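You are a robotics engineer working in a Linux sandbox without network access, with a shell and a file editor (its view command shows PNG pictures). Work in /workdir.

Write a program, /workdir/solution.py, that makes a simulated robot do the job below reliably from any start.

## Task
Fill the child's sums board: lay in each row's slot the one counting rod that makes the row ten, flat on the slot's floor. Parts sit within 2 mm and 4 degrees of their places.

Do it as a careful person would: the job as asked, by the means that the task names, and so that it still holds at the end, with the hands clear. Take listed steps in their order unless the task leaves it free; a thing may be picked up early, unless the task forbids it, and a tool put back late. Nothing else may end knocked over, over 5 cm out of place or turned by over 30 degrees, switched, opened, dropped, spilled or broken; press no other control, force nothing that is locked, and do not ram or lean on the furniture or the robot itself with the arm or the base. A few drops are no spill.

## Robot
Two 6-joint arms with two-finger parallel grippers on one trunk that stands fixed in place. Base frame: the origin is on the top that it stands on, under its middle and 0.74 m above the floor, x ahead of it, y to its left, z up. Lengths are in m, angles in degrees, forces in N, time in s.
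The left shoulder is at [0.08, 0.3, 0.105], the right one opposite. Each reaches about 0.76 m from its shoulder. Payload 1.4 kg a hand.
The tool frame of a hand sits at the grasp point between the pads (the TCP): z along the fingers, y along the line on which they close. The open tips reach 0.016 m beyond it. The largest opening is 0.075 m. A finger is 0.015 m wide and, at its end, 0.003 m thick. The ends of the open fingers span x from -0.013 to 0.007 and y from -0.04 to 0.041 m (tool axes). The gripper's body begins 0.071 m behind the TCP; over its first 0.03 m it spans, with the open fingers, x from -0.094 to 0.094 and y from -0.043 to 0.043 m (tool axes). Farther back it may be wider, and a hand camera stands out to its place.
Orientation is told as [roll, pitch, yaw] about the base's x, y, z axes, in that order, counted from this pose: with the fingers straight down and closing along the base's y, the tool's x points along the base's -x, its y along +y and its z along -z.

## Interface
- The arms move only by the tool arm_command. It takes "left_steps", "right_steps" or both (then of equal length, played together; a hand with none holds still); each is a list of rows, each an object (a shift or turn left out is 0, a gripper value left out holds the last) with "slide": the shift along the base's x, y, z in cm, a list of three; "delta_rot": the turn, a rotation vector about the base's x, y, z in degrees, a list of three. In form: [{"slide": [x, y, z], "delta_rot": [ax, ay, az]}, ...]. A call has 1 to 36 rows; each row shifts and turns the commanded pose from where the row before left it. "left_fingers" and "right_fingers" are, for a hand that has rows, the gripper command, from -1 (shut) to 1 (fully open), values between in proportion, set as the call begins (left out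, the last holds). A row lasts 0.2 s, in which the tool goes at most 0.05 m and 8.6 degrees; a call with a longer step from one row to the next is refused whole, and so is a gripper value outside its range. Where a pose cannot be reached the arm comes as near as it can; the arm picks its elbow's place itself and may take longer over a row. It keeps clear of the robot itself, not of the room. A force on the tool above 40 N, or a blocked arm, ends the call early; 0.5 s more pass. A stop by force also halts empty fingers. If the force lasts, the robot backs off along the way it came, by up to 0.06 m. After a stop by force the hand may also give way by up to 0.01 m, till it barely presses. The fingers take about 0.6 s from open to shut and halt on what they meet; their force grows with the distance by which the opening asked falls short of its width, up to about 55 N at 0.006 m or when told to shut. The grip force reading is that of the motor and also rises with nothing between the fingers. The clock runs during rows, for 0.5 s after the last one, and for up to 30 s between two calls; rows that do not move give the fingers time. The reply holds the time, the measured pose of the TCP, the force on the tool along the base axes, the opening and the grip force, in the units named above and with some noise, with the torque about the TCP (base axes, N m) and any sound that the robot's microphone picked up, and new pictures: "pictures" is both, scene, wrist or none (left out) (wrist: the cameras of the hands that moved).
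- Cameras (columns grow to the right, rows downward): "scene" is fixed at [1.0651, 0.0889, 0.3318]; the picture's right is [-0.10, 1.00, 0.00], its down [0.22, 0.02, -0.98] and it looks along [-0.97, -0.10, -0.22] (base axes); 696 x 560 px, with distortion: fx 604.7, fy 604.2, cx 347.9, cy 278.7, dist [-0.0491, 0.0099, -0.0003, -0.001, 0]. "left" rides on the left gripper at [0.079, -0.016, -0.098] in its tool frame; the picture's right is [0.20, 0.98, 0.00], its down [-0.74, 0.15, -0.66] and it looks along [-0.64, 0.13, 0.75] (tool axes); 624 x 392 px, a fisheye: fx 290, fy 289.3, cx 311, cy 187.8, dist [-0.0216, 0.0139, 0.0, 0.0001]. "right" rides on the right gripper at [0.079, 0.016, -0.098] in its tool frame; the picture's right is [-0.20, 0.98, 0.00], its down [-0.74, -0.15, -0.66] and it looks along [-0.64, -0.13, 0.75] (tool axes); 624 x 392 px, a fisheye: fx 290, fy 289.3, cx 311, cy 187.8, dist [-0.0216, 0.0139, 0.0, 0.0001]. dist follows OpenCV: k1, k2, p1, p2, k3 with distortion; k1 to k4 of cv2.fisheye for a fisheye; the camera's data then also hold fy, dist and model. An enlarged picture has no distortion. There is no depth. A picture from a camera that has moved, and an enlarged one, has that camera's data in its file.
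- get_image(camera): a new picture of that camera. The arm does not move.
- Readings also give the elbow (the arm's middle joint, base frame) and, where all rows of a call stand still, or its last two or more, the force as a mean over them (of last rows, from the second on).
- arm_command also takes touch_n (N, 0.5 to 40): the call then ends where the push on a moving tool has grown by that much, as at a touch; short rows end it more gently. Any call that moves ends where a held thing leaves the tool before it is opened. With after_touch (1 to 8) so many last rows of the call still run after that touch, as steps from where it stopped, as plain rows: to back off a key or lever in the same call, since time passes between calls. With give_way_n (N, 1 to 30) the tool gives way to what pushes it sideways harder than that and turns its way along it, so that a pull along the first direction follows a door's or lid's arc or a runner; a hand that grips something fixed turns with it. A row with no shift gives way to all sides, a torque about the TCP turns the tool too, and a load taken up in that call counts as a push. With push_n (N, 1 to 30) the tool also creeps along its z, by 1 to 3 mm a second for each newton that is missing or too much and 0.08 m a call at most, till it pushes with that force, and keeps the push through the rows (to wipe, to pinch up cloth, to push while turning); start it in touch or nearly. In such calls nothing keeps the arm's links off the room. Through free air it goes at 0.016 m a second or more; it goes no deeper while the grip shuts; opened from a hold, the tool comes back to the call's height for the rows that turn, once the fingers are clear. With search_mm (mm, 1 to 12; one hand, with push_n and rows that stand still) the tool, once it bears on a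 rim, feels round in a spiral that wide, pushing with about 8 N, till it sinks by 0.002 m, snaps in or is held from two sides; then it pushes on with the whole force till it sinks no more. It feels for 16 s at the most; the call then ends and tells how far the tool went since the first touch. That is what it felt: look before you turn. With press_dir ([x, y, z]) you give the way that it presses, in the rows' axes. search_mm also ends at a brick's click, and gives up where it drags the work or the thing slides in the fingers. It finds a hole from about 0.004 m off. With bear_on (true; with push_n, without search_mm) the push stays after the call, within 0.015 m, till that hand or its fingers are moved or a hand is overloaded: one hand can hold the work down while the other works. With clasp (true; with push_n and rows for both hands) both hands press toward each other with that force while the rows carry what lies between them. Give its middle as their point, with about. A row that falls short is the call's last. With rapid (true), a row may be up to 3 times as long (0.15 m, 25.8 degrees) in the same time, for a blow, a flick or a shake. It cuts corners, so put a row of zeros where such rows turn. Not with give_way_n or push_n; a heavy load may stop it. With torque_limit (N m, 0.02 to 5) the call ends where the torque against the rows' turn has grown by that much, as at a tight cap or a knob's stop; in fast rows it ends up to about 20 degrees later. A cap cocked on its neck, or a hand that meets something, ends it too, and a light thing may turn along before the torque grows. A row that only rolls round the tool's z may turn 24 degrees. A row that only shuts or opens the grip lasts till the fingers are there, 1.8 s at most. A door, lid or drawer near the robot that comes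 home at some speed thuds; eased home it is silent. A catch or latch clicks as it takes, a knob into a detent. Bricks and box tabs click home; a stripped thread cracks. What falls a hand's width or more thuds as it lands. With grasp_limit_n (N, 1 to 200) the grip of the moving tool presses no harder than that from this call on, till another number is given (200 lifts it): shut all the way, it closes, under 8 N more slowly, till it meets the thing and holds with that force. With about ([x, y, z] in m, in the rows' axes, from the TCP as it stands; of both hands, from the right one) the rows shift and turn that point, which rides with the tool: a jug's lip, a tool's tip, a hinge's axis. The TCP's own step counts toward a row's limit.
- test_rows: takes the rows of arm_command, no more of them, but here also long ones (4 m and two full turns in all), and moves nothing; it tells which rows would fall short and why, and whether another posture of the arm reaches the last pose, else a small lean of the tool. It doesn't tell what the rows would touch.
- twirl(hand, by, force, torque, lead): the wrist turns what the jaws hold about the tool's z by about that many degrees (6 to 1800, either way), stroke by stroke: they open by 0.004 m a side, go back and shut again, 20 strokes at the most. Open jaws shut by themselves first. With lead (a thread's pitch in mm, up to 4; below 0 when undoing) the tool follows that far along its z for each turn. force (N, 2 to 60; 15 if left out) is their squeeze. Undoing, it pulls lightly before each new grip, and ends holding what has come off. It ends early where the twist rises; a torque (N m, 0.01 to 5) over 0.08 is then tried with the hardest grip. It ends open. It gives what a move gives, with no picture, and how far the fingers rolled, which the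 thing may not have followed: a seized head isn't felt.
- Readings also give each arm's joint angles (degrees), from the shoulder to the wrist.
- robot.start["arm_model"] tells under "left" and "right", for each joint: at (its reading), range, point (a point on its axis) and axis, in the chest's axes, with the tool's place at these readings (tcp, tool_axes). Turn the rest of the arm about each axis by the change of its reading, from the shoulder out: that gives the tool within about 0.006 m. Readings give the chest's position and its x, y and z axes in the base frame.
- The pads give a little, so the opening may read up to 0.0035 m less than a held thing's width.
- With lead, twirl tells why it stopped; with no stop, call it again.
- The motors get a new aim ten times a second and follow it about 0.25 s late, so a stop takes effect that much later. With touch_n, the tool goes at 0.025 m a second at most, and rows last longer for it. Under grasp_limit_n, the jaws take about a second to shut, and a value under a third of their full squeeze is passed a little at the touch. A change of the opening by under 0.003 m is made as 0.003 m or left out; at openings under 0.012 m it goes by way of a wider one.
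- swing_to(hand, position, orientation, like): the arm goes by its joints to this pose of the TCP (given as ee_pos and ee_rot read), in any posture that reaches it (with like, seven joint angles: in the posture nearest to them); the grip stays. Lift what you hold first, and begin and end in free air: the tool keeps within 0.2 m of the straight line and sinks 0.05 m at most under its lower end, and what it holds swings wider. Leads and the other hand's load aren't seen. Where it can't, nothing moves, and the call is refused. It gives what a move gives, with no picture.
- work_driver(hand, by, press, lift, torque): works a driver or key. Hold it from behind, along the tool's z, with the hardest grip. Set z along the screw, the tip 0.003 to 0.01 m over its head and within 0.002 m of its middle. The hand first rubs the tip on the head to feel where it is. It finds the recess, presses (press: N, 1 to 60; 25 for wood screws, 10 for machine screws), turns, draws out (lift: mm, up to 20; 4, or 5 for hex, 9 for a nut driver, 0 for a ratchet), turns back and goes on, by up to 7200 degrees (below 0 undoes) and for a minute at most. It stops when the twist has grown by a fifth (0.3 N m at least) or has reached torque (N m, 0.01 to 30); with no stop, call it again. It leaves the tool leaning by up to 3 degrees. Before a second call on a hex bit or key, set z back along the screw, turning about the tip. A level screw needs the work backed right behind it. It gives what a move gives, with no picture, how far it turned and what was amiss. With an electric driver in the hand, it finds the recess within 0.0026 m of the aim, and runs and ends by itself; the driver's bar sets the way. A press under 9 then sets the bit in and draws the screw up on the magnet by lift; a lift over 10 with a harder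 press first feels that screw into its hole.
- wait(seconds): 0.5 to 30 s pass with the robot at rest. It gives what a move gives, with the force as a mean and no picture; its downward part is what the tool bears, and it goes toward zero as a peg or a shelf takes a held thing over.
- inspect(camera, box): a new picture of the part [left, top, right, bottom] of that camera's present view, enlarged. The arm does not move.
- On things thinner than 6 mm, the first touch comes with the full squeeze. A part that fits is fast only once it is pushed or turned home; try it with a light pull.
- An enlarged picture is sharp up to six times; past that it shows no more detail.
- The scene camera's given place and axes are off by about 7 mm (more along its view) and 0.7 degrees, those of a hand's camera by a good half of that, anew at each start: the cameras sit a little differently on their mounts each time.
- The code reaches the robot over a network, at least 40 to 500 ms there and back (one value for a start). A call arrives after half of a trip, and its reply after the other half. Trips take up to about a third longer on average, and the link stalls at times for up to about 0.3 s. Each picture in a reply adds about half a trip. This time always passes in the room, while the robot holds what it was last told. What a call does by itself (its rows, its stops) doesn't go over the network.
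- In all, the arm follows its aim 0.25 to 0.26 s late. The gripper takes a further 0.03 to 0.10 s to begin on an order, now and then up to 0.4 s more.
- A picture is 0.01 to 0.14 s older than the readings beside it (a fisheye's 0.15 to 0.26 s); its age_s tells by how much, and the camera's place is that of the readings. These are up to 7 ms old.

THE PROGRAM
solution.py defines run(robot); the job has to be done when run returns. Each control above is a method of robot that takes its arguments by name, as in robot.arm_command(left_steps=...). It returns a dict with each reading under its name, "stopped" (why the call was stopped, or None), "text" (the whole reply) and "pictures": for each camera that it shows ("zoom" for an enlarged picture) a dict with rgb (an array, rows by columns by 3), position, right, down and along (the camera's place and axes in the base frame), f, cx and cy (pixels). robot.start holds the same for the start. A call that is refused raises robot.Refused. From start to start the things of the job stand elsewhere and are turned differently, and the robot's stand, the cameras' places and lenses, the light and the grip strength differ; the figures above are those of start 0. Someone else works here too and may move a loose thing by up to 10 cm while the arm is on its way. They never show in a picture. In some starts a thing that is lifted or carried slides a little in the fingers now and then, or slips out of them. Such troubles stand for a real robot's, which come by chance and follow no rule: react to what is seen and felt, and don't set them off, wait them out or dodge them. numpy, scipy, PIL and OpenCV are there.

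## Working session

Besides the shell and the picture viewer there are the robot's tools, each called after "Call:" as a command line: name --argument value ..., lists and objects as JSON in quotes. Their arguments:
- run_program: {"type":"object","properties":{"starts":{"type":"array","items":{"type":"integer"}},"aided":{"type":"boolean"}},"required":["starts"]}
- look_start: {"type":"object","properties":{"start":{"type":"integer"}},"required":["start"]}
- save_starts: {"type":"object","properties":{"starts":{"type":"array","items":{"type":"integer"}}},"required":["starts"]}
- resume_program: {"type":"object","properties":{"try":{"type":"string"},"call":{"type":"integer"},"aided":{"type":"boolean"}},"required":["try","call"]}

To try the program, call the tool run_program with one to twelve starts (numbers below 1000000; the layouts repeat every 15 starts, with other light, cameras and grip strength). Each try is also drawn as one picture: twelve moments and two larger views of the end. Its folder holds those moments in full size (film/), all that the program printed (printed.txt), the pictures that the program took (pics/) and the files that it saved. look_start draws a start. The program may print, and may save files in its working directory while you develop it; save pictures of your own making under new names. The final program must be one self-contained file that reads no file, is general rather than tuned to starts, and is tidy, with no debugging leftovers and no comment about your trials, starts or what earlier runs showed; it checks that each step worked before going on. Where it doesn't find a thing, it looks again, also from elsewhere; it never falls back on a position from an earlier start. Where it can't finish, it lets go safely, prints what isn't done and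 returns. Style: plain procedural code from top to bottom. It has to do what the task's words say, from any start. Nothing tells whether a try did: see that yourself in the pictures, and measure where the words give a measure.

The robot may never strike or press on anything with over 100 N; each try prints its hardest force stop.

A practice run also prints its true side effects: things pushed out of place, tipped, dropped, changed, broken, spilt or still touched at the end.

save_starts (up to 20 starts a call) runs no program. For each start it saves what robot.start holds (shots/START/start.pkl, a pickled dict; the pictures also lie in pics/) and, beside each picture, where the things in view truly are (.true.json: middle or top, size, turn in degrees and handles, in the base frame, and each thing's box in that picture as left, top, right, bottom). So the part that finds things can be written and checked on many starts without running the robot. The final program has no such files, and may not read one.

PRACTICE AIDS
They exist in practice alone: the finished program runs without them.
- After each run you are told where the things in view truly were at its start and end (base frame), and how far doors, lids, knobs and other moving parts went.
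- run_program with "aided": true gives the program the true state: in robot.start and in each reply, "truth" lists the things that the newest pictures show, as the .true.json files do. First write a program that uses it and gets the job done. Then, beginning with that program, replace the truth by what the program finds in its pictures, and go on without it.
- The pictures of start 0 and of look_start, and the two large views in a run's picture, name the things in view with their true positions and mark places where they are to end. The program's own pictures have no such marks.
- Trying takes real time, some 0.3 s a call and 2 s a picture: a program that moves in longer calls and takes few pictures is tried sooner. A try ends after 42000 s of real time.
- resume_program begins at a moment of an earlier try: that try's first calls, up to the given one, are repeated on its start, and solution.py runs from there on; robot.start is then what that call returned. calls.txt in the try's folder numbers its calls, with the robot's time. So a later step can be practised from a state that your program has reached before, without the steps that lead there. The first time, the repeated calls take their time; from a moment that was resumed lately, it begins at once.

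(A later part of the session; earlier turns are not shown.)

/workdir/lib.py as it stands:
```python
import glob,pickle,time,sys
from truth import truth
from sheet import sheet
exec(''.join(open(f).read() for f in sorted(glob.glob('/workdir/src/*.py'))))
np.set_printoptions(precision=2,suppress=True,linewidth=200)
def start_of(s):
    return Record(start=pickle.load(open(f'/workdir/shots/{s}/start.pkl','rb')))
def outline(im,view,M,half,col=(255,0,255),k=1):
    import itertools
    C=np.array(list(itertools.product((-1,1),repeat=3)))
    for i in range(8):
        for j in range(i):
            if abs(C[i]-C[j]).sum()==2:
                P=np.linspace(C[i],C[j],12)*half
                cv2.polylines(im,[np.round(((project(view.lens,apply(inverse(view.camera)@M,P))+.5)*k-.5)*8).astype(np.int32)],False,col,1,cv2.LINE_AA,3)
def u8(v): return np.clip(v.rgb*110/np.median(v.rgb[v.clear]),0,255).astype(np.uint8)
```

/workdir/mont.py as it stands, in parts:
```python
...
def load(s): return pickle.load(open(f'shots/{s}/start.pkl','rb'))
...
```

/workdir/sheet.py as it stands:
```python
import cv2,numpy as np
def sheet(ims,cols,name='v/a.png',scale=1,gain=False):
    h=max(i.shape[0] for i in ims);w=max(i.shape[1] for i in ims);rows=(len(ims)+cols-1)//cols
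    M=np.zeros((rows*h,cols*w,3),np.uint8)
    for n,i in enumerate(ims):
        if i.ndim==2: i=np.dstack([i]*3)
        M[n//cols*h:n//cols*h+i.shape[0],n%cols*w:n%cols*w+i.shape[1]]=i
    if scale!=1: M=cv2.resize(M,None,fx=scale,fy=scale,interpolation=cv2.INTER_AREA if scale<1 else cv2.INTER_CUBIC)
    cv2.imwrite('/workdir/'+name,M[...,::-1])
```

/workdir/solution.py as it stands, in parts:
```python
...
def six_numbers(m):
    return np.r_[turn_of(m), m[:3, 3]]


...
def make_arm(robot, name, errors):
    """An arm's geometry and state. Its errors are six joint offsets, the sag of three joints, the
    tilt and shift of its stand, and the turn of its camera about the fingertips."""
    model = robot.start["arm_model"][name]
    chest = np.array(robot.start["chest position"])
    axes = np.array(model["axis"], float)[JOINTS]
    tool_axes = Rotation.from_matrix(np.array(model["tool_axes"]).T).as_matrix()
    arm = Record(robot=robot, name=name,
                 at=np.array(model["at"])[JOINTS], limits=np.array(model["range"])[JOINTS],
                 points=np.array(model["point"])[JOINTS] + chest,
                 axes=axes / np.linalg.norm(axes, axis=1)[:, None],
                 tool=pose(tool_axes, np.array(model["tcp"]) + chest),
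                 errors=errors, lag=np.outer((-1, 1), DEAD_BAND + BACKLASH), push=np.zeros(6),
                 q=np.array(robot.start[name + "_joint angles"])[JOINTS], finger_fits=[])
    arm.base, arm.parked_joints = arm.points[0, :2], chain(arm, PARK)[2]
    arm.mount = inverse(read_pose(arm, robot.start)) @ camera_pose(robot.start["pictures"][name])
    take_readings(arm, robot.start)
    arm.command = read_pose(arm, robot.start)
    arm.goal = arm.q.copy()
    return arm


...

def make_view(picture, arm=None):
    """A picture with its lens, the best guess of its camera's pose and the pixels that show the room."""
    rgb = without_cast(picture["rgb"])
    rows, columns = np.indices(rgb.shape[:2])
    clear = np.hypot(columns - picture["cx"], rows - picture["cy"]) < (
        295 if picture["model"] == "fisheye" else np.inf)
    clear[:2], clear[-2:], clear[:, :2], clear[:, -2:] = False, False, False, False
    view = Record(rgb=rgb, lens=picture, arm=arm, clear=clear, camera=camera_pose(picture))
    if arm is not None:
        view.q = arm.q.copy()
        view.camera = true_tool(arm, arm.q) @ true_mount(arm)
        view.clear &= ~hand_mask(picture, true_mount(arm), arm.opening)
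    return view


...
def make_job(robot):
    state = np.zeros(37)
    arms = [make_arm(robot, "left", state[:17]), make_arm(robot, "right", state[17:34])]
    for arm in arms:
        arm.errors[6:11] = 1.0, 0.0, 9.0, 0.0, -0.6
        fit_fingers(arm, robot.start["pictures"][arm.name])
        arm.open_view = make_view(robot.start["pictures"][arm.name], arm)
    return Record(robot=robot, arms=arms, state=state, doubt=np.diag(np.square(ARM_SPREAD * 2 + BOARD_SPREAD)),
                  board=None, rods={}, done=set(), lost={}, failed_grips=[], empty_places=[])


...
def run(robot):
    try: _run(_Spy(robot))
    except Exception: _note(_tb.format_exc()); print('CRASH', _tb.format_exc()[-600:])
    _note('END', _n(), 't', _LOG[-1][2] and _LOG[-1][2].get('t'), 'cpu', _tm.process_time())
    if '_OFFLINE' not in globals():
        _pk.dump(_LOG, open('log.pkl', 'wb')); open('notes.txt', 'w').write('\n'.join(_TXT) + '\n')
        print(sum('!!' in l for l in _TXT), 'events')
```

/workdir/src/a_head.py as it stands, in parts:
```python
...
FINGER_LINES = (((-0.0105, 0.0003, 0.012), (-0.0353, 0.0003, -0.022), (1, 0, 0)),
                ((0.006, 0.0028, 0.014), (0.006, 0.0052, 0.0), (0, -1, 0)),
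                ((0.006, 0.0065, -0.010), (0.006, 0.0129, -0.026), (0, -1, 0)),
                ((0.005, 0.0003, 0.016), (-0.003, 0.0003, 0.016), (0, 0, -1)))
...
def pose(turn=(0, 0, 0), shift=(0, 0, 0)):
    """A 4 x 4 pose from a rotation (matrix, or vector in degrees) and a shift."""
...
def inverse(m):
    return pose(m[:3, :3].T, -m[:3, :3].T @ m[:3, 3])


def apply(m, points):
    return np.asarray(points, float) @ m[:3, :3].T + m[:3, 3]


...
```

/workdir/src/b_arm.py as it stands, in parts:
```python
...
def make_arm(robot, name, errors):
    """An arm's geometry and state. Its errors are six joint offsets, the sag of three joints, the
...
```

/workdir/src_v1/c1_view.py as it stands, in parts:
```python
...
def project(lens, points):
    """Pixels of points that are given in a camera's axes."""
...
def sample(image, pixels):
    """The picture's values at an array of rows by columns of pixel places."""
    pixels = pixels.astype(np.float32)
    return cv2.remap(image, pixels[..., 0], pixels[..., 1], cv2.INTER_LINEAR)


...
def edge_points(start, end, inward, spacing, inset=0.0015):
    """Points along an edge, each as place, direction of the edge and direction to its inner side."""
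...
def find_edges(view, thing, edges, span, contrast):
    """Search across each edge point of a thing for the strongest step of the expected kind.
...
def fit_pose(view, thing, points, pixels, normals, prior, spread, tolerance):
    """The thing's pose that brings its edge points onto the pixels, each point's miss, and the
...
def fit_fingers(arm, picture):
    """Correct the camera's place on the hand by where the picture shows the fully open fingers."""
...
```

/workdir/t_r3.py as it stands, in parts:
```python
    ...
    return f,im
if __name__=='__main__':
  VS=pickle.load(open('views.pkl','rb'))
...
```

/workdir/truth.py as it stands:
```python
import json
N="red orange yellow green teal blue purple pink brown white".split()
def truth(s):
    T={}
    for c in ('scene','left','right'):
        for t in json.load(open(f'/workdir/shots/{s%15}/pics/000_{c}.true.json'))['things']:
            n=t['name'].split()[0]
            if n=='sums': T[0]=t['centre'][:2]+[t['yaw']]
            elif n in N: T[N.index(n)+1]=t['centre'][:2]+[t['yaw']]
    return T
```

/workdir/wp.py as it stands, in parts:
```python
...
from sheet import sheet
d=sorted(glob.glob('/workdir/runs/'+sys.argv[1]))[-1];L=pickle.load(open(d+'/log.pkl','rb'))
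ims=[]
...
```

View /workdir/v/a.png

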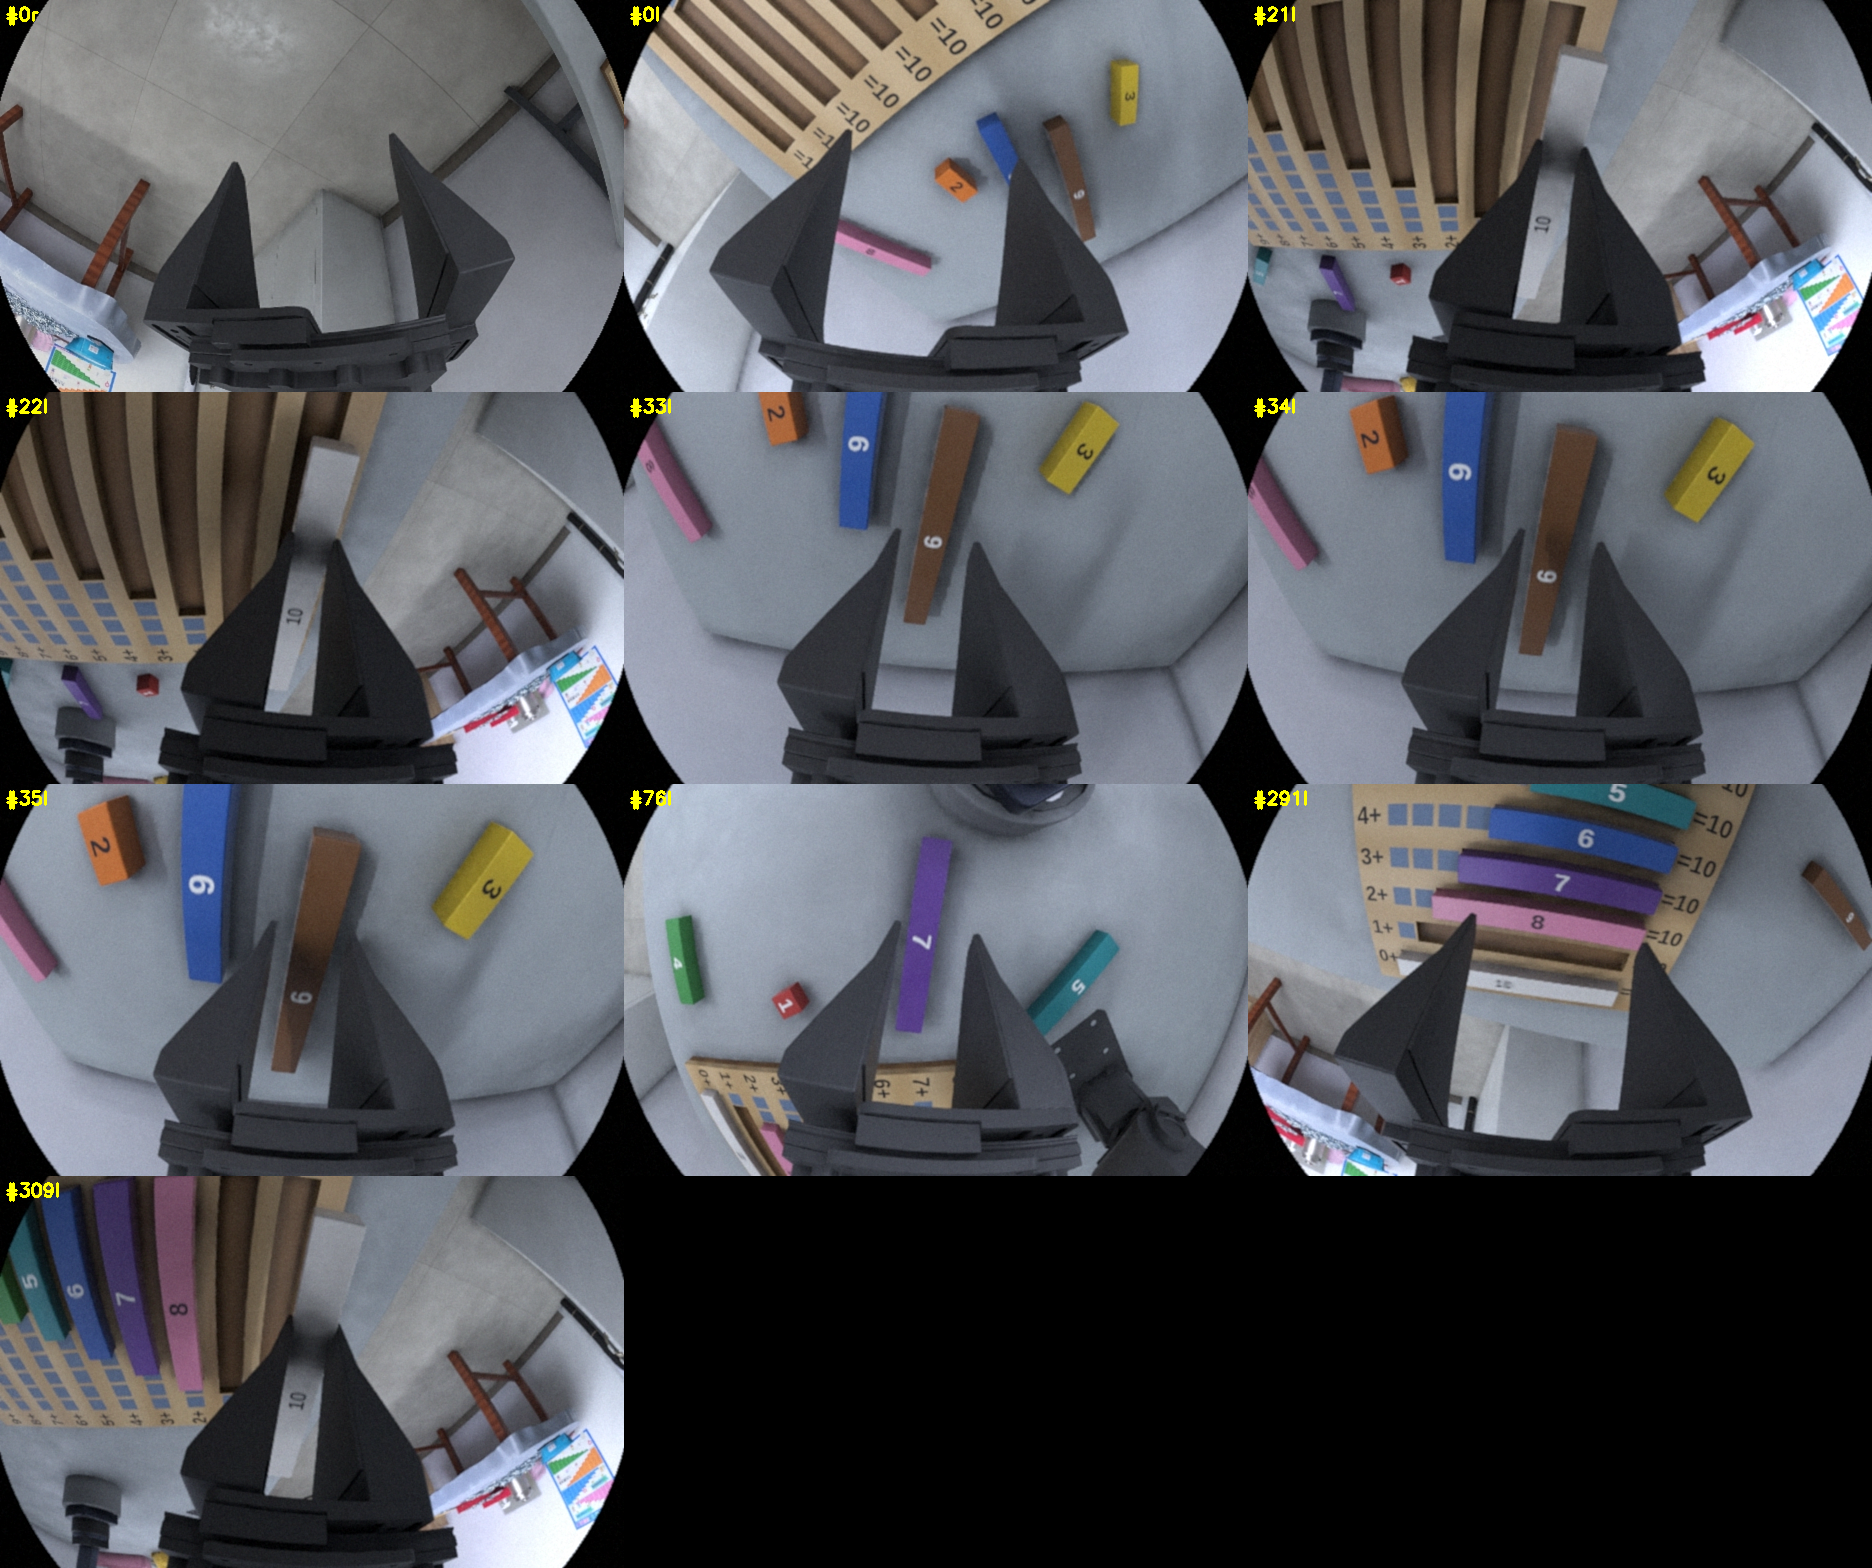

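```bash
cd /workdir && cat > replay.py <<'E'
import pickle,glob,cv2,numpy as np,copy,sys
def unpack(r):
    r=dict(r);r['pictures']={k:dict(p,rgb=cv2.imdecode(p['rgb'],1)) for k,p in r['pictures'].items()};return r
class Stop(BaseException): pass
class Fake:
    class Refused(Exception): pass
    def __init__(s,L,upto): s.L=L;s.i=0;s.start=unpack(L[0][2]);s.upto=upto
    def __getattr__(s,n):
        def f(**k):
            s.i+=1
            if s.i>=len(s.L) or s.i>s.upto: raise Stop
            if s.L[s.i][0]!=n: print('DIVERGED',s.i,n,s.L[s.i][0]);raise Stop
            if s.L[s.i][2] is None: raise s.Refused('x')
            return unpack(s.L[s.i][2])
        return f
def replay(d,names=(),upto=1e9):
    """captured calls [(name,call,args before,result,caller)] of the run's own solution; pictures are left out (see cap())"""
    d=sorted(glob.glob(f'/workdir/runs/{d}'))[-1];G={'_OFFLINE':1};exec(open(d+'/solution.py').read(),G);C=[]
    L=pickle.load(open(d+'/log.pkl','rb'))
    mv=G['make_view']
    def make_view(p,arm=None):
        v=mv(p,arm);v.call=len(G['_LOG'])-1;v.hand=arm and arm.name;return v
    G['make_view']=make_view
    def snap(x):
        R=G['Record']
        if isinstance(x,R): return R(**{k:(None if k in('robot','open_view','rgb','clear','lens') else snap(v)) for k,v in vars(x).items()})
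        if isinstance(x,(list,tuple)): return type(x)(snap(v) for v in x)
        if isinstance(x,dict): return {k:snap(v) for k,v in x.items()}
        return copy.copy(x) if isinstance(x,(np.ndarray,set)) else x
    def wrapf(n):
        f=G[n]
        def g(*a,**k):
            b=snap(a);fr=sys._getframe(1)
            while fr.f_code.co_name=='g': fr=fr.f_back
            r=f(*a,**k);C.append((n,len(G['_LOG'])-1,b,snap(r),fr.f_code.co_name));return r
        G[n]=g
    for n in names: wrapf(n)
    try: G['run'](Fake(L,upto))
    except Stop: pass
    return G,C,L
ALL='see_loose_rod,see_held_rod,board_in,is_seated,calibrate,follow_rod'
if __name__=='__main__':
    for r in sys.argv[1:]:
        G,C,L=replay(r,ALL.split(','));pickle.dump(C,open(f'/workdir/caps/{r}.pkl','wb'));print(r,len(C))
E
mkdir -p caps; cat >> lib.py <<'E'
_LOGS={}
def log_of(run):
    if run not in _LOGS: _LOGS[run]=pickle.load(open(f'/workdir/runs/{run}/log.pkl','rb'))
    return _LOGS[run]
def revive(run,v):
    """a captured view with its picture, made by the present make_view"""
    p=log_of(run)[v.call][2]['pictures'][v.hand];p=dict(p,rgb=cv2.imdecode(p['rgb'],1))
    w=make_view(p,v.arm);w.camera=v.camera.copy();w.q=v.q;w.call=v.call;w.hand=v.hand;return w
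def caps(run,name,calls=None):
    for n,c,a,r,by in pickle.load(open(f'/workdir/caps/{run}.pkl','rb')):
        if n==name and (calls is None or c in calls):
            job=next((x for x in a if hasattr(x,'arms')),None)
            if job:
                for i,arm in enumerate(job.arms): arm.errors=job.state[17*i:17*i+17]
                for x in a:
                    if hasattr(x,'hand'): x.live=job.arms[x.hand=='right']
            yield c,a,r,by
def mm(m): return (six_numbers(m)*[1,1,1,1e3,1e3,1e3]).round(1)
E
rm -f cap_012*.pkl
(python replay.py 013_start3 013_start4 012_start2 012_start14 > /tmp/r1.txt 2>&1 &) ; python replay.py 013_start5 013_start8 013_start6 013_start7; sleep 20; cat /tmp/r1.txt; ls -la caps
```

```text
All ten rods were seen lying in their slots.
013_start5 430
All ten rods were seen lying in their slots.
013_start8 531
All ten rods were seen lying in their slots.
013_start6 372
All ten rods were seen lying in their slots.
013_start7 357
total 29816
drwxr-xr-x  2 agent agent    4096 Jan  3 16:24 .
drwxr-xr-x 10 agent agent    4096 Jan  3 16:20 ..
-rw-r--r--  1 agent agent 7817829 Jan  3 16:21 013_start5.pkl
-rw-r--r--  1 agent agent 6522800 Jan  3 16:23 013_start6.pkl
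-rw-r--r--  1 agent agent 6214829 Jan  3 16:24 013_start7.pkl
-rw-r--r--  1 agent agent 9960355 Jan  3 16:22 013_start8.pkl
```

```bash
cd /workdir; cat /tmp/r1.txt; ls -la caps; ps aux | grep replay | head; tail -25 lib.py
```

```text
total 65180
drwxr-xr-x  2 agent agent     4096 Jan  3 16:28 .
drwxr-xr-x 10 agent agent     4096 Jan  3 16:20 ..
-rw-r--r--  1 agent agent  6213198 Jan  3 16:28 012_start2.pkl
-rw-r--r--  1 agent agent 22071639 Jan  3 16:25 013_start3.pkl
-rw-r--r--  1 agent agent  7924099 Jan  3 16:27 013_start4.pkl
-rw-r--r--  1 agent agent  7817829 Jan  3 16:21 013_start5.pkl
-rw-r--r--  1 agent agent  6522800 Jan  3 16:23 013_start6.pkl
-rw-r--r--  1 agent agent  6214829 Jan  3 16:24 013_start7.pkl
-rw-r--r--  1 agent agent  9960355 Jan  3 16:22 013_start8.pkl
agent     4988  0.0  0.0   4320  2660 ?        S    16:28   0:00 grep replay
    C=np.array(list(itertools.product((-1,1),repeat=3)))
    for i in range(8):
        for j in range(i):
            if abs(C[i]-C[j]).sum()==2:
                P=np.linspace(C[i],C[j],12)*half
                cv2.polylines(im,[np.round(((project(view.lens,apply(inverse(view.camera)@M,P))+.5)*k-.5)*8).astype(np.int32)],False,col,1,cv2.LINE_AA,3)
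def u8(v): return np.clip(v.rgb*110/np.median(v.rgb[v.clear]),0,255).astype(np.uint8)
_LOGS={}
def log_of(run):
    if run not in _LOGS: _LOGS[run]=pickle.load(open(f'/workdir/runs/{run}/log.pkl','rb'))
    return _LOGS[run]
def revive(run,v):
    """a captured view with its picture, made by the present make_view"""
    p=log_of(run)[v.call][2]['pictures'][v.hand];p=dict(p,rgb=cv2.imdecode(p['rgb'],1))
    w=make_view(p,v.arm);w.camera=v.camera.copy();w.q=v.q;w.call=v.call;w.hand=v.hand;return w
def caps(run,name,calls=None):
    for n,c,a,r,by in pickle.load(open(f'/workdir/caps/{run}.pkl','rb')):
        if n==name and (calls is None or c in calls):
            job=next((x for x in a if hasattr(x,'arms')),None)
            if job:
                for i,arm in enumerate(job.arms): arm.errors=job.state[17*i:17*i+17]
                for x in a:
                    if hasattr(x,'hand'): x.live=job.arms[x.hand=='right']
            yield c,a,r,by
def mm(m): return (six_numbers(m)*[1,1,1,1e3,1e3,1e3]).round(1)
```

```bash
cd /workdir && cat > t_f5.py <<'E'
from lib import *
import lib,replay
def trace(arm,pic):
    keep=[];fe,fp=lib.find_edges,lib.fit_pose
    def s1(*x): r=fe(*x);keep.append(['e',x,r]);return r
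    def s2(*x): r=fp(*x);keep.append(['p',x,r]);return r
    lib.find_edges,lib.fit_pose=s1,s2;arm.finger_fits=[];m=arm.mount.copy();fit_fingers(arm,pic);lib.find_edges,lib.fit_pose=fe,fp
    got=arm.mount;arm.mount=m
    e=[k for k in keep if k[0]=='e'][-1];p=[k for k in keep if k[0]=='p']
    good=e[2][2]>.2
    return len(arm.finger_fits),good.mean(),p and (np.abs(p[-1][2][1])<.7).sum()/len(good),p and mm(p[-1][2][0]),e,p
if __name__=='__main__':
  L=log_of(sys.argv[1]);R=Record(start=replay.unpack(L[0][2]));ims=[]
  for name in('left','right'):
    arm=make_arm(R,name,np.zeros(17))
    for i,(n,k,r) in enumerate(L[:230]):
        if r and name in r['pictures'] and r.get(name+'_opening',0)>.074 and (i<12 or i>215):
            r=replay.unpack(r);arm.opening=r[name+'_opening'];ok,g,sh,m,e,p=trace(arm,r['pictures'][name]);print(name,i,ok,round(g,2),np.round(sh,2),m)
            if len(ims)<4:
                v=e[1][0];z=4;im=cv2.resize(u8(v),None,fx=z,fy=z,interpolation=cv2.INTER_CUBIC)
                P=project(v.lens,apply(inverse(v.camera)@p[-1][2][0],e[1][2][:,:3]))
                for a,b in zip(P,e[2][0]):
                    cv2.circle(im,tuple(np.round((a+.5)*z-.5).astype(int).tolist()),1,(0,255,0),-1);cv2.circle(im,tuple(np.round((b+.5)*z-.5).astype(int).tolist()),1,(255,0,0),-1)
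                ims.append(im[480:1150,700:1800])
  sheet(ims,2,scale=.9)
E
python t_f5.py 013_start3
```

```text
left 0 0 0.58 0.39 [-0.  -0.   0.   3.4 -2.1  0.7]
left 2 0 0.52 0.37 [-0.  -0.   0.   3.6 -2.   0.5]
left 3 0 0.5 0.43 [-0.  -0.   0.   3.5 -2.1  0.8]
left 4 0 0.59 0.44 [-0.  -0.   0.   3.2 -2.2  0.9]
left 10 0 0.67 0.41 [-0.  -0.   0.   3.3 -2.2  1.3]
left 11 0 0.8 0.25 [-0.  -0.  -0.   7.   0.4 -1.9]
left 216 0 0.54 0.46 [-0.   0.   0.   3.1 -2.2  1.5]
left 217 0 0.54 0.4 [-0.  -0.   0.   3.4 -2.1  0.8]
left 218 0 0.86 0.17 [-0.  -0.  -0.   7.   0.  -1.8]
left 219 0 0.67 0.45 [-0.   0.   0.   3.4 -2.1  1.1]
left 220 1 0.96 0.75 [ 0.  -0.  -0.   8.6 -0.2 -6.5]
left 221 0 0.59 0.4 [-0.  -0.   0.   3.2 -2.2  1.1]
left 223 0 0.53 0.46 [-0.   0.   0.   3.2 -2.2  1.2]
left 225 0 0.52 0.47 [-0.   0.   0.   3.3 -2.2  1.2]
left 226 0 0.5 0.41 [-0.  -0.   0.   3.2 -2.2  1.1]
left 227 0 0.96 0.32 [ 0.  -0.  -0.   7.8 -0.2 -4.2]
left 228 0 0.79 0.42 [-0.  -0.   0.   4.  -1.9  0.4]
right 0 0 0.93 0.67 [ 0.   0.  -0.  -0.9  1.6  2. ]
right 6 1 0.95 0.74 [ 0.   0.  -0.  -0.9  1.6  2.4]
right 7 1 0.93 0.75 [ 0.   0.  -0.  -1.1  1.5  2.9]
right 8 1 0.98 0.75 [ 0.   0.  -0.  -1.2  1.4  2.8]
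```

View /workdir/v/a.png

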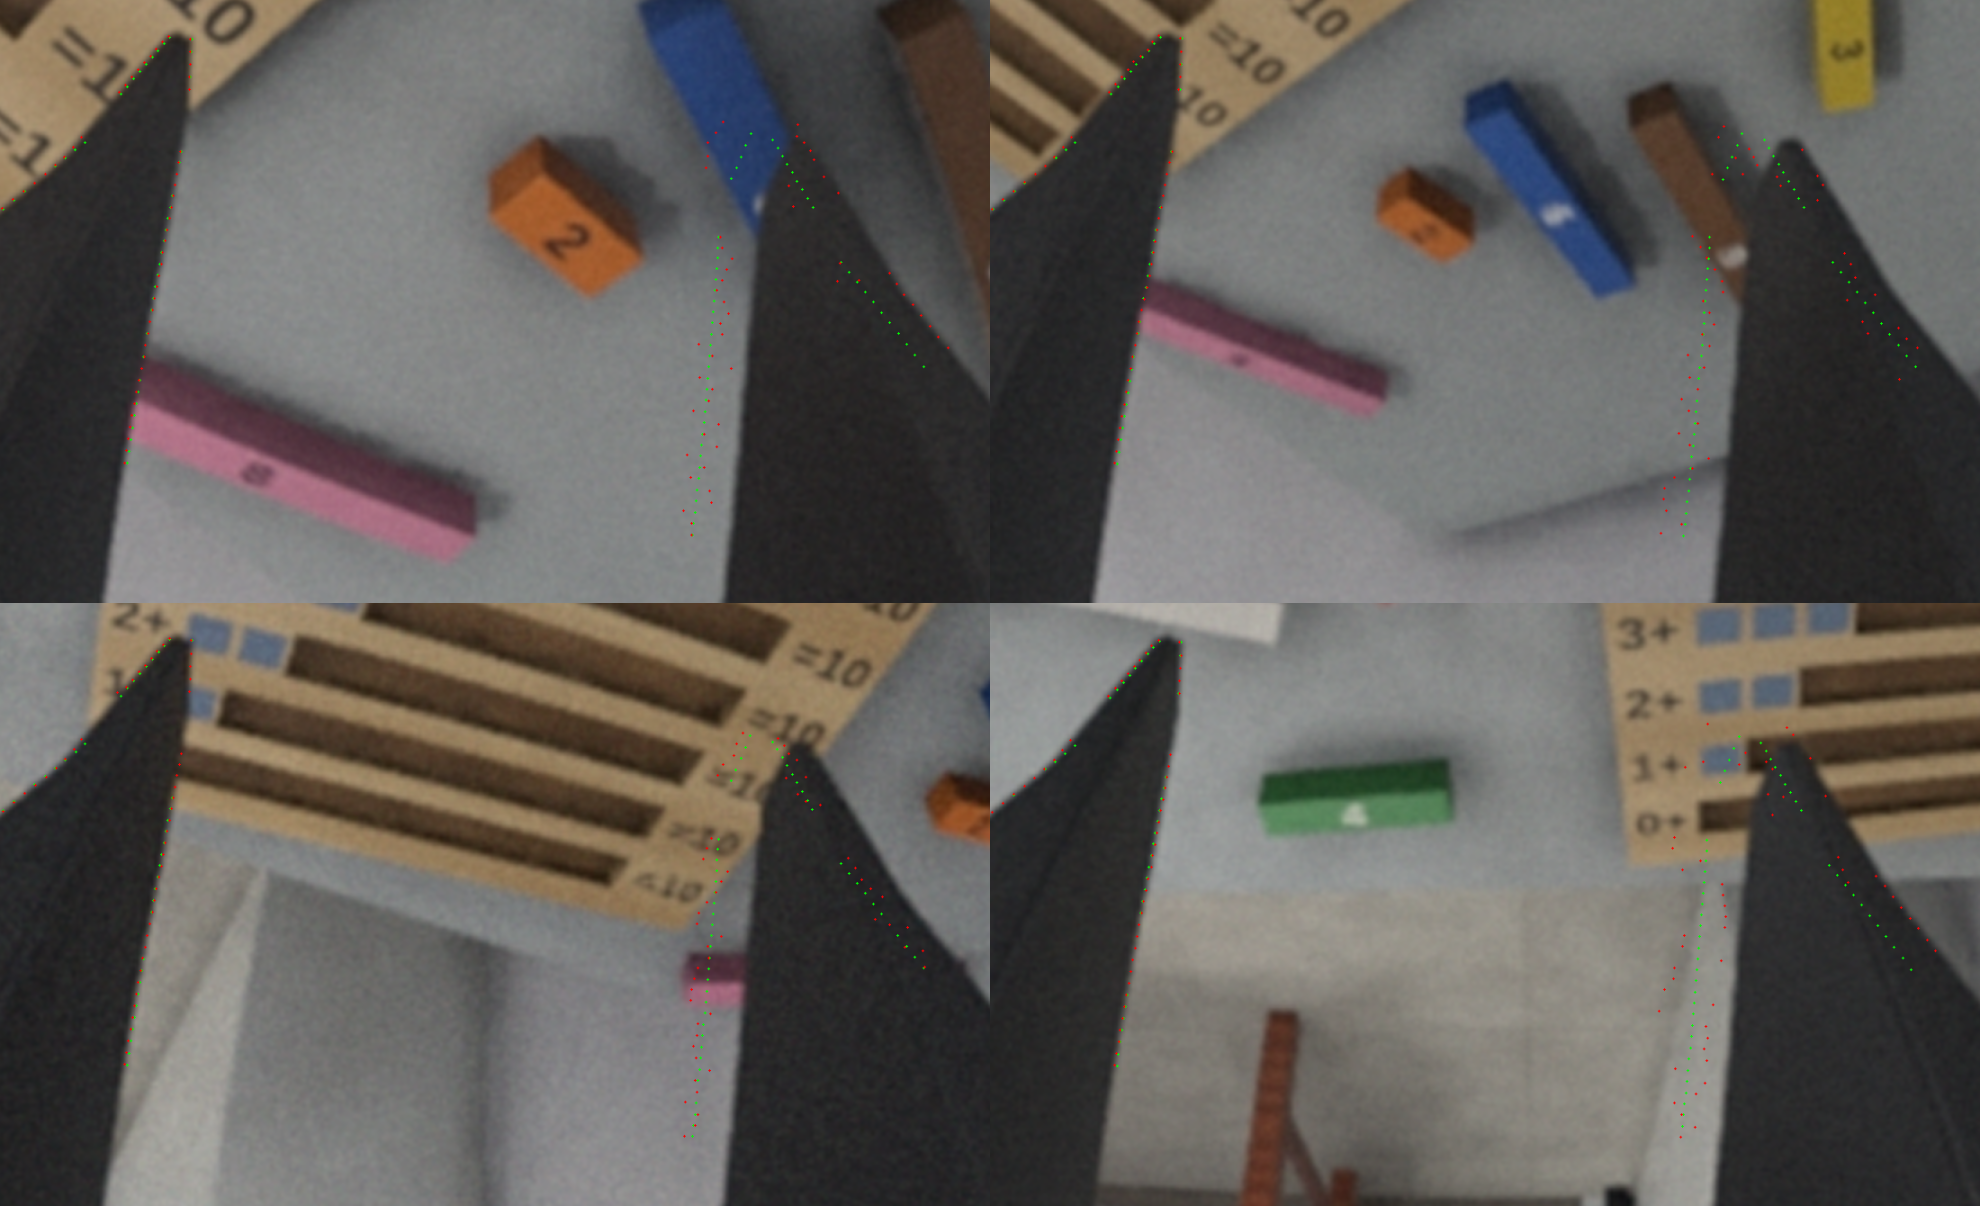

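```bash
cd /workdir && cat > t_f6.py <<'E'
from lib import *
def fit2(arm,picture):
    view = make_view(picture)
    view.camera = arm.mount
    edges = np.array([point for side in (-1, 1) for a, b, inward in FINGER_LINES for point in edge_points(
        *[(x, side * (arm.opening / 2 + y), z) for x, y, z in (a, b)], np.multiply(inward, (1, side, 1)), 0.0015, 0)])
    def contrast(outside, inside):
        return np.log((outside.mean(-1) + 10) / (inside.mean(-1) + 10)) * (np.ptp(inside, axis=-1) < 30)
    shifts=np.array(list(product(np.arange(-.015,.0151,.0015),repeat=3)))
    o,i=(sample(view.rgb,project(view.lens,apply(inverse(arm.mount),shifts[:,None]+edges[::2,:3]+d*edges[::2,6:9]))) for d in (-.0015,.0015))
    sc=contrast(o,i).clip(0,.5).mean(1);hand=pose(shift=shifts[sc.argmax()]);h0=hand
    for span in (0.003, 0.002, 0.001):
        pixels, normals, score, _ = find_edges(view, hand, edges, span, contrast)
        good = score > 0.2
        if good.mean() < 0.6: return None
        hand, miss, _ = fit_pose(view, hand, edges[good, :3], pixels[good], normals[good], np.eye(4),[0.1] * 3 + [0.006] * 3, max(0.5, 500 * span))
    full=np.full(len(edges),np.nan);full[good]=miss
    return mm(hand)[3:],mm(h0)[3:],sc.max(),(np.abs(miss)<.7).sum()/len(edges),(np.abs(miss)<1.2).sum()/len(edges),full,edges
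if __name__=='__main__':
  F=[];t=time.time()
  for s in range(40):
    R=start_of(s);line=f'{s:2d}'
    for name in('left','right'):
        arm=make_arm(R,name,np.zeros(17));r=fit2(arm,R.start['pictures'][name])
        line+=' | '+('none' if r is None else f'{r[0]} {np.abs(r[0]-r[1]).max():.1f} {r[2]:.2f} {r[3]:.2f} {r[4]:.2f}')
        if r: F.append((name,r))
    print(line)
  print(time.time()-t)
  for name in('left','right'):
    M=np.array([r[5] for n,r in F if n==name]);print(name,np.nanmedian(M,0).round(1),np.isnan(M).mean(0).round(1))
  print(np.std([r[0] for n,r in F],0),np.mean([r[0] for n,r in F],0))
E
python t_f6.py
```

```text
 0 | [ 0.2  0.3 -1.9] 1.3 0.42 0.87 0.95 | [ 3.3 -0.1 -1.2] 1.8 0.40 0.88 0.98
 1 | [2.8 0.9 2.6] 0.6 0.36 0.76 0.91 | [-1.8  1.3 -1.5] 0.3 0.42 0.88 0.95
 2 | [6.4 0.7 0.2] 1.7 0.37 0.84 0.96 | [-6.8 -8.6 -0.6] 0.7 0.33 0.84 0.92
 3 | [ 8.8 -0.3 -7.4] 1.6 0.37 0.90 0.98 | [-1.   1.6  2.2] 0.7 0.37 0.67 0.83
 4 | [-4.   2.2  3. ] 1.5 0.36 0.84 0.92 | [-2.1 -2.6  3.2] 0.9 0.37 0.91 0.99
 5 | [4.2 3.4 1.4] 1.4 0.41 0.81 0.93 | [-5.2 -2.3  8.7] 1.8 0.37 0.84 1.00
 6 | [1.  3.5 0.3] 0.5 0.41 0.86 0.97 | [ 0.9  1.5 -2.1] 0.9 0.42 0.82 0.95
 7 | [-0.8  2.9 -1.3] 0.8 0.42 0.85 0.94 | [1.  5.6 0.4] 1.9 0.40 0.76 0.92
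 8 | [-1.4  2.4  2.6] 2.6 0.35 0.83 0.92 | [ 1.8 -0.   5.8] 1.3 0.39 0.86 0.93
 9 | [ 3.3 -2.1 -5.1] 0.6 0.34 0.74 0.90 | [-0.4 -1.8  1. ] 1.0 0.40 0.79 0.94
10 | [-0.1 -3.9 -2. ] 1.0 0.41 0.87 0.95 | [ 3.8 -0.  -5.2] 2.3 0.39 0.86 0.97
11 | [0.2 4.1 3.3] 0.4 0.37 0.92 0.99 | [ 1.4  2.3 -3.6] 2.4 0.35 0.94 0.99
12 | [ 1.8  2.3 -1.5] 1.5 0.36 0.85 0.97 | [ 1.2 -0.4  2.1] 0.6 0.40 0.81 0.94
13 | [1.9 1.6 1.1] 2.6 0.36 0.77 0.83 | [ 1.   3.9 -2.5] 0.6 0.38 0.89 0.98
14 | [-6.9  4.   4.7] 0.6 0.34 0.84 0.97 | [-2.5 -0.3  0.6] 1.0 0.39 0.89 0.98
15 | [-0.6  2.3  1.9] 1.9 0.38 0.86 0.95 | [ 4.5  3.2 -1.1] 0.4 0.43 0.75 0.94
16 | [-2.7  0.1  2.7] 1.2 0.45 0.93 0.99 | [1.7 0.2 3.6] 0.6 0.40 0.92 0.98
17 | [ 6.  -2.9 -6.9] 0.6 0.47 0.87 0.98 | [ 4.8 -2.5 -1.2] 1.2 0.37 0.87 0.96
18 | [-1.5  1.   4.5] 1.5 0.32 0.89 0.94 | [-5.6 -1.3  4. ] 1.0 0.37 0.84 0.93
19 | [ 8.3  0.6 -7.2] 1.8 0.37 0.79 0.90 | [-3.2 -1.2  2.6] 1.1 0.40 0.92 0.99
20 | [ 5.1 -1.9 -2.4] 0.6 0.40 0.90 0.98 | [ 1.8  0.5 -2.8] 0.5 0.36 0.93 0.97
21 | [-1.   0.1  8.4] 1.0 0.44 0.92 0.97 | [ 0.8 -3.8  2.4] 2.4 0.36 0.91 0.97
22 | [ 1.5  3.  -1.8] 1.2 0.42 0.84 0.94 | [3.1 1.1 1.3] 1.3 0.38 0.88 0.98
23 | [ 8.3  0.2 -6.2] 1.3 0.44 0.84 0.93 | [-3.4  4.1  1.1] 1.1 0.39 0.89 0.93
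24 | [-3.5  1.2  2.3] 1.0 0.37 0.76 0.89 | [0.5 2.5 4.4] 1.4 0.30 0.92 0.97
25 | [-0.1  1.1  1.4] 0.4 0.38 0.91 0.98 | [-0.6 -5.8 -2.5] 0.6 0.36 0.84 0.95
26 | [ 7.6  0.8 -0.4] 2.6 0.37 0.85 0.93 | [ 1.9 -0.1 -0.4] 1.1 0.38 0.76 0.96
27 | [-0.1  3.6  2.7] 1.2 0.39 0.81 0.92 | [ 0.9 -2.9 -0.5] 1.0 0.39 0.88 0.98
28 | [-1.7 -0.5 -2.8] 1.3 0.33 0.75 0.87 | [-1.4  1.9  8.7] 0.4 0.37 0.90 0.97
29 | [ 0.7 -0.5  0.6] 0.7 0.34 0.87 0.95 | [-1.9  1.7  2.1] 0.6 0.39 0.71 0.80
30 | [ 5.5  6.2 -6.3] 1.2 0.41 0.78 0.92 | [ 1.1  2.2 -1.7] 2.8 0.38 0.75 0.89
31 | [-0.5 -5.8  0.4] 0.5 0.47 0.92 0.96 | [ 2.4 -2.7 -2.6] 0.9 0.36 0.78 0.90
32 | [ 5.  -0.5 -5. ] 1.0 0.38 0.85 0.95 | [-1.   0.4 -4.6] 0.5 0.38 0.89 0.95
33 | [-4.3  4.5  7.5] 1.5 0.37 0.88 0.93 | [ 4.5 -2.4 -1.6] 0.6 0.36 0.79 0.90
34 | [-3.3 -1.7  1.8] 0.3 0.39 0.83 0.90 | [ 3.3  2.2 -8.3] 0.8 0.34 0.91 0.98
35 | [-0.6  2.   3.8] 2.3 0.41 0.87 0.94 | [ 1.4  3.7 -5. ] 0.7 0.34 0.93 0.99
36 | [ 8.  -0.7 -7.9] 1.1 0.37 0.89 0.99 | [ 2.2 -4.4  1. ] 1.0 0.40 0.92 0.98
37 | [-5.3  3.1  1.6] 1.6 0.44 0.87 0.96 | [ 3.5  2.1 -4.3] 0.6 0.36 0.91 0.99
38 | [-1.1  0.2 -2.4] 2.1 0.41 0.85 0.92 | [ 5.9 -0.6  0. ] 1.5 0.36 0.87 0.92
39 | [-1.  -3.2  3.2] 1.7 0.42 0.83 0.92 | [-2.6  1.8  3.2] 0.4 0.40 0.98 1.00
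11.775741815567017
left [-0.1 -0.1 -0.   0.1  0.1  0.1  0.2  0.2  0.3  0.2  0.2  0.1 -0.  -0.1 -0.2 -0.2 -0.4 -0.4 -0.5 -0.6 -0.7 -0.8 -0.9 -1.  -1.1 -1.2 -1.3 -1.4 -0.4 -0.1 -0.1 -0.1 -0.1 -0.1 -0.1 -0.  -0.   0.9  0.3
 -0.  -0.1 -0.1 -0.   0.  -0.   0.1  0.1  0.2 -1.2  0.   0.   0.1  0.1 -0.8 -0.6 -0.4 -0.4 -0.3 -0.2 -0.   0.   0.1  0.1  0.1  0.2  0.2  0.1  0.1  0.1  0.1  0.1  0.1  0.1  0.  -0.   0.  -0.   0.
 -0.  -0.1 -0.1 -0.3 -0.1 -0.2 -0.1 -0.2 -0.1 -0.  -0.  -0.   0.7  0.2  0.  -0.   0.   0.1  0.1  0.2  0.2  0.3  0.3 -1.5 -0.3 -0.2 -0.2 -0.1] [0.  0.  0.  0.1 0.1 0.1 0.1 0.1 0.1 0.1 0.1 0.  0.  0.  0.  0.  0.  0.  0.  0.  0.  0.  0.  0.  0.  0.  0.  0.  0.  0.  0.  0.  0.  0.  0.  0.  0.  0.  0.  0.1 0.1 0.2 0.1 0.1 0.  0.  0.  0.  0.1
 0.  0.  0.  0.  0.  0.  0.  0.  0.  0.  0.  0.  0.  0.  0.  0.  0.  0.  0.  0.  0.  0.  0.  0.  0.  0.  0.  0.  0.  0.  0.  0.  0.  0.  0.  0.  0.  0.  0.  0.  0.  0.  0.  0.  0.  0.  0.  0.  0.
 0.  0.  0.  0.  0.  0.1 0.1 0.1]
right [-0.8 -0.7 -0.6 -0.5 -0.4 -0.3 -0.1 -0.1  0.   0.1  0.1  0.1  0.1  0.1  0.  -0.   0.   0.1  0.1  0.  -0.  -0.1 -0.   0.   0.1 -0.  -0.1 -0.1 -0.4 -0.3 -0.2 -0.2 -0.2 -0.2 -0.2 -0.2 -0.2  0.5  0.1
 -0.  -0.1 -0.1 -0.  -0.   0.   0.1  0.1  0.2 -1.1 -0.2 -0.3 -0.3 -0.2  0.   0.1  0.1  0.2  0.2  0.2  0.4  0.4  0.4  0.4  0.3  0.3  0.2  0.1 -0.  -0.1 -0.2 -0.3 -0.4 -0.5 -0.6 -0.7 -0.8 -0.9 -0.9
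 -1.1 -1.2 -1.3 -0.3 -0.  -0.  -0.   0.   0.   0.1  0.1  0.1  1.1  0.4  0.1 -0.1 -0.   0.   0.1  0.2  0.2  0.4  0.4 -1.   0.1  0.2  0.3  0.3] [0.  0.  0.  0.  0.  0.  0.  0.  0.  0.  0.  0.  0.  0.  0.  0.  0.  0.  0.  0.  0.  0.  0.  0.  0.  0.  0.  0.  0.  0.  0.  0.  0.  0.  0.  0.  0.  0.  0.  0.  0.  0.  0.  0.  0.  0.  0.  0.  0.
 0.  0.  0.  0.  0.  0.  0.  0.  0.  0.  0.  0.  0.  0.  0.  0.  0.  0.1 0.1 0.1 0.1 0.  0.  0.  0.  0.  0.  0.  0.  0.  0.  0.  0.  0.  0.  0.  0.  0.  0.  0.  0.  0.  0.  0.  0.  0.  0.  0.  0.1
 0.1 0.1 0.1 0.1 0.  0.  0.  0. ]
[3.51 2.68 3.78] [ 0.82  0.43 -0.02]
```

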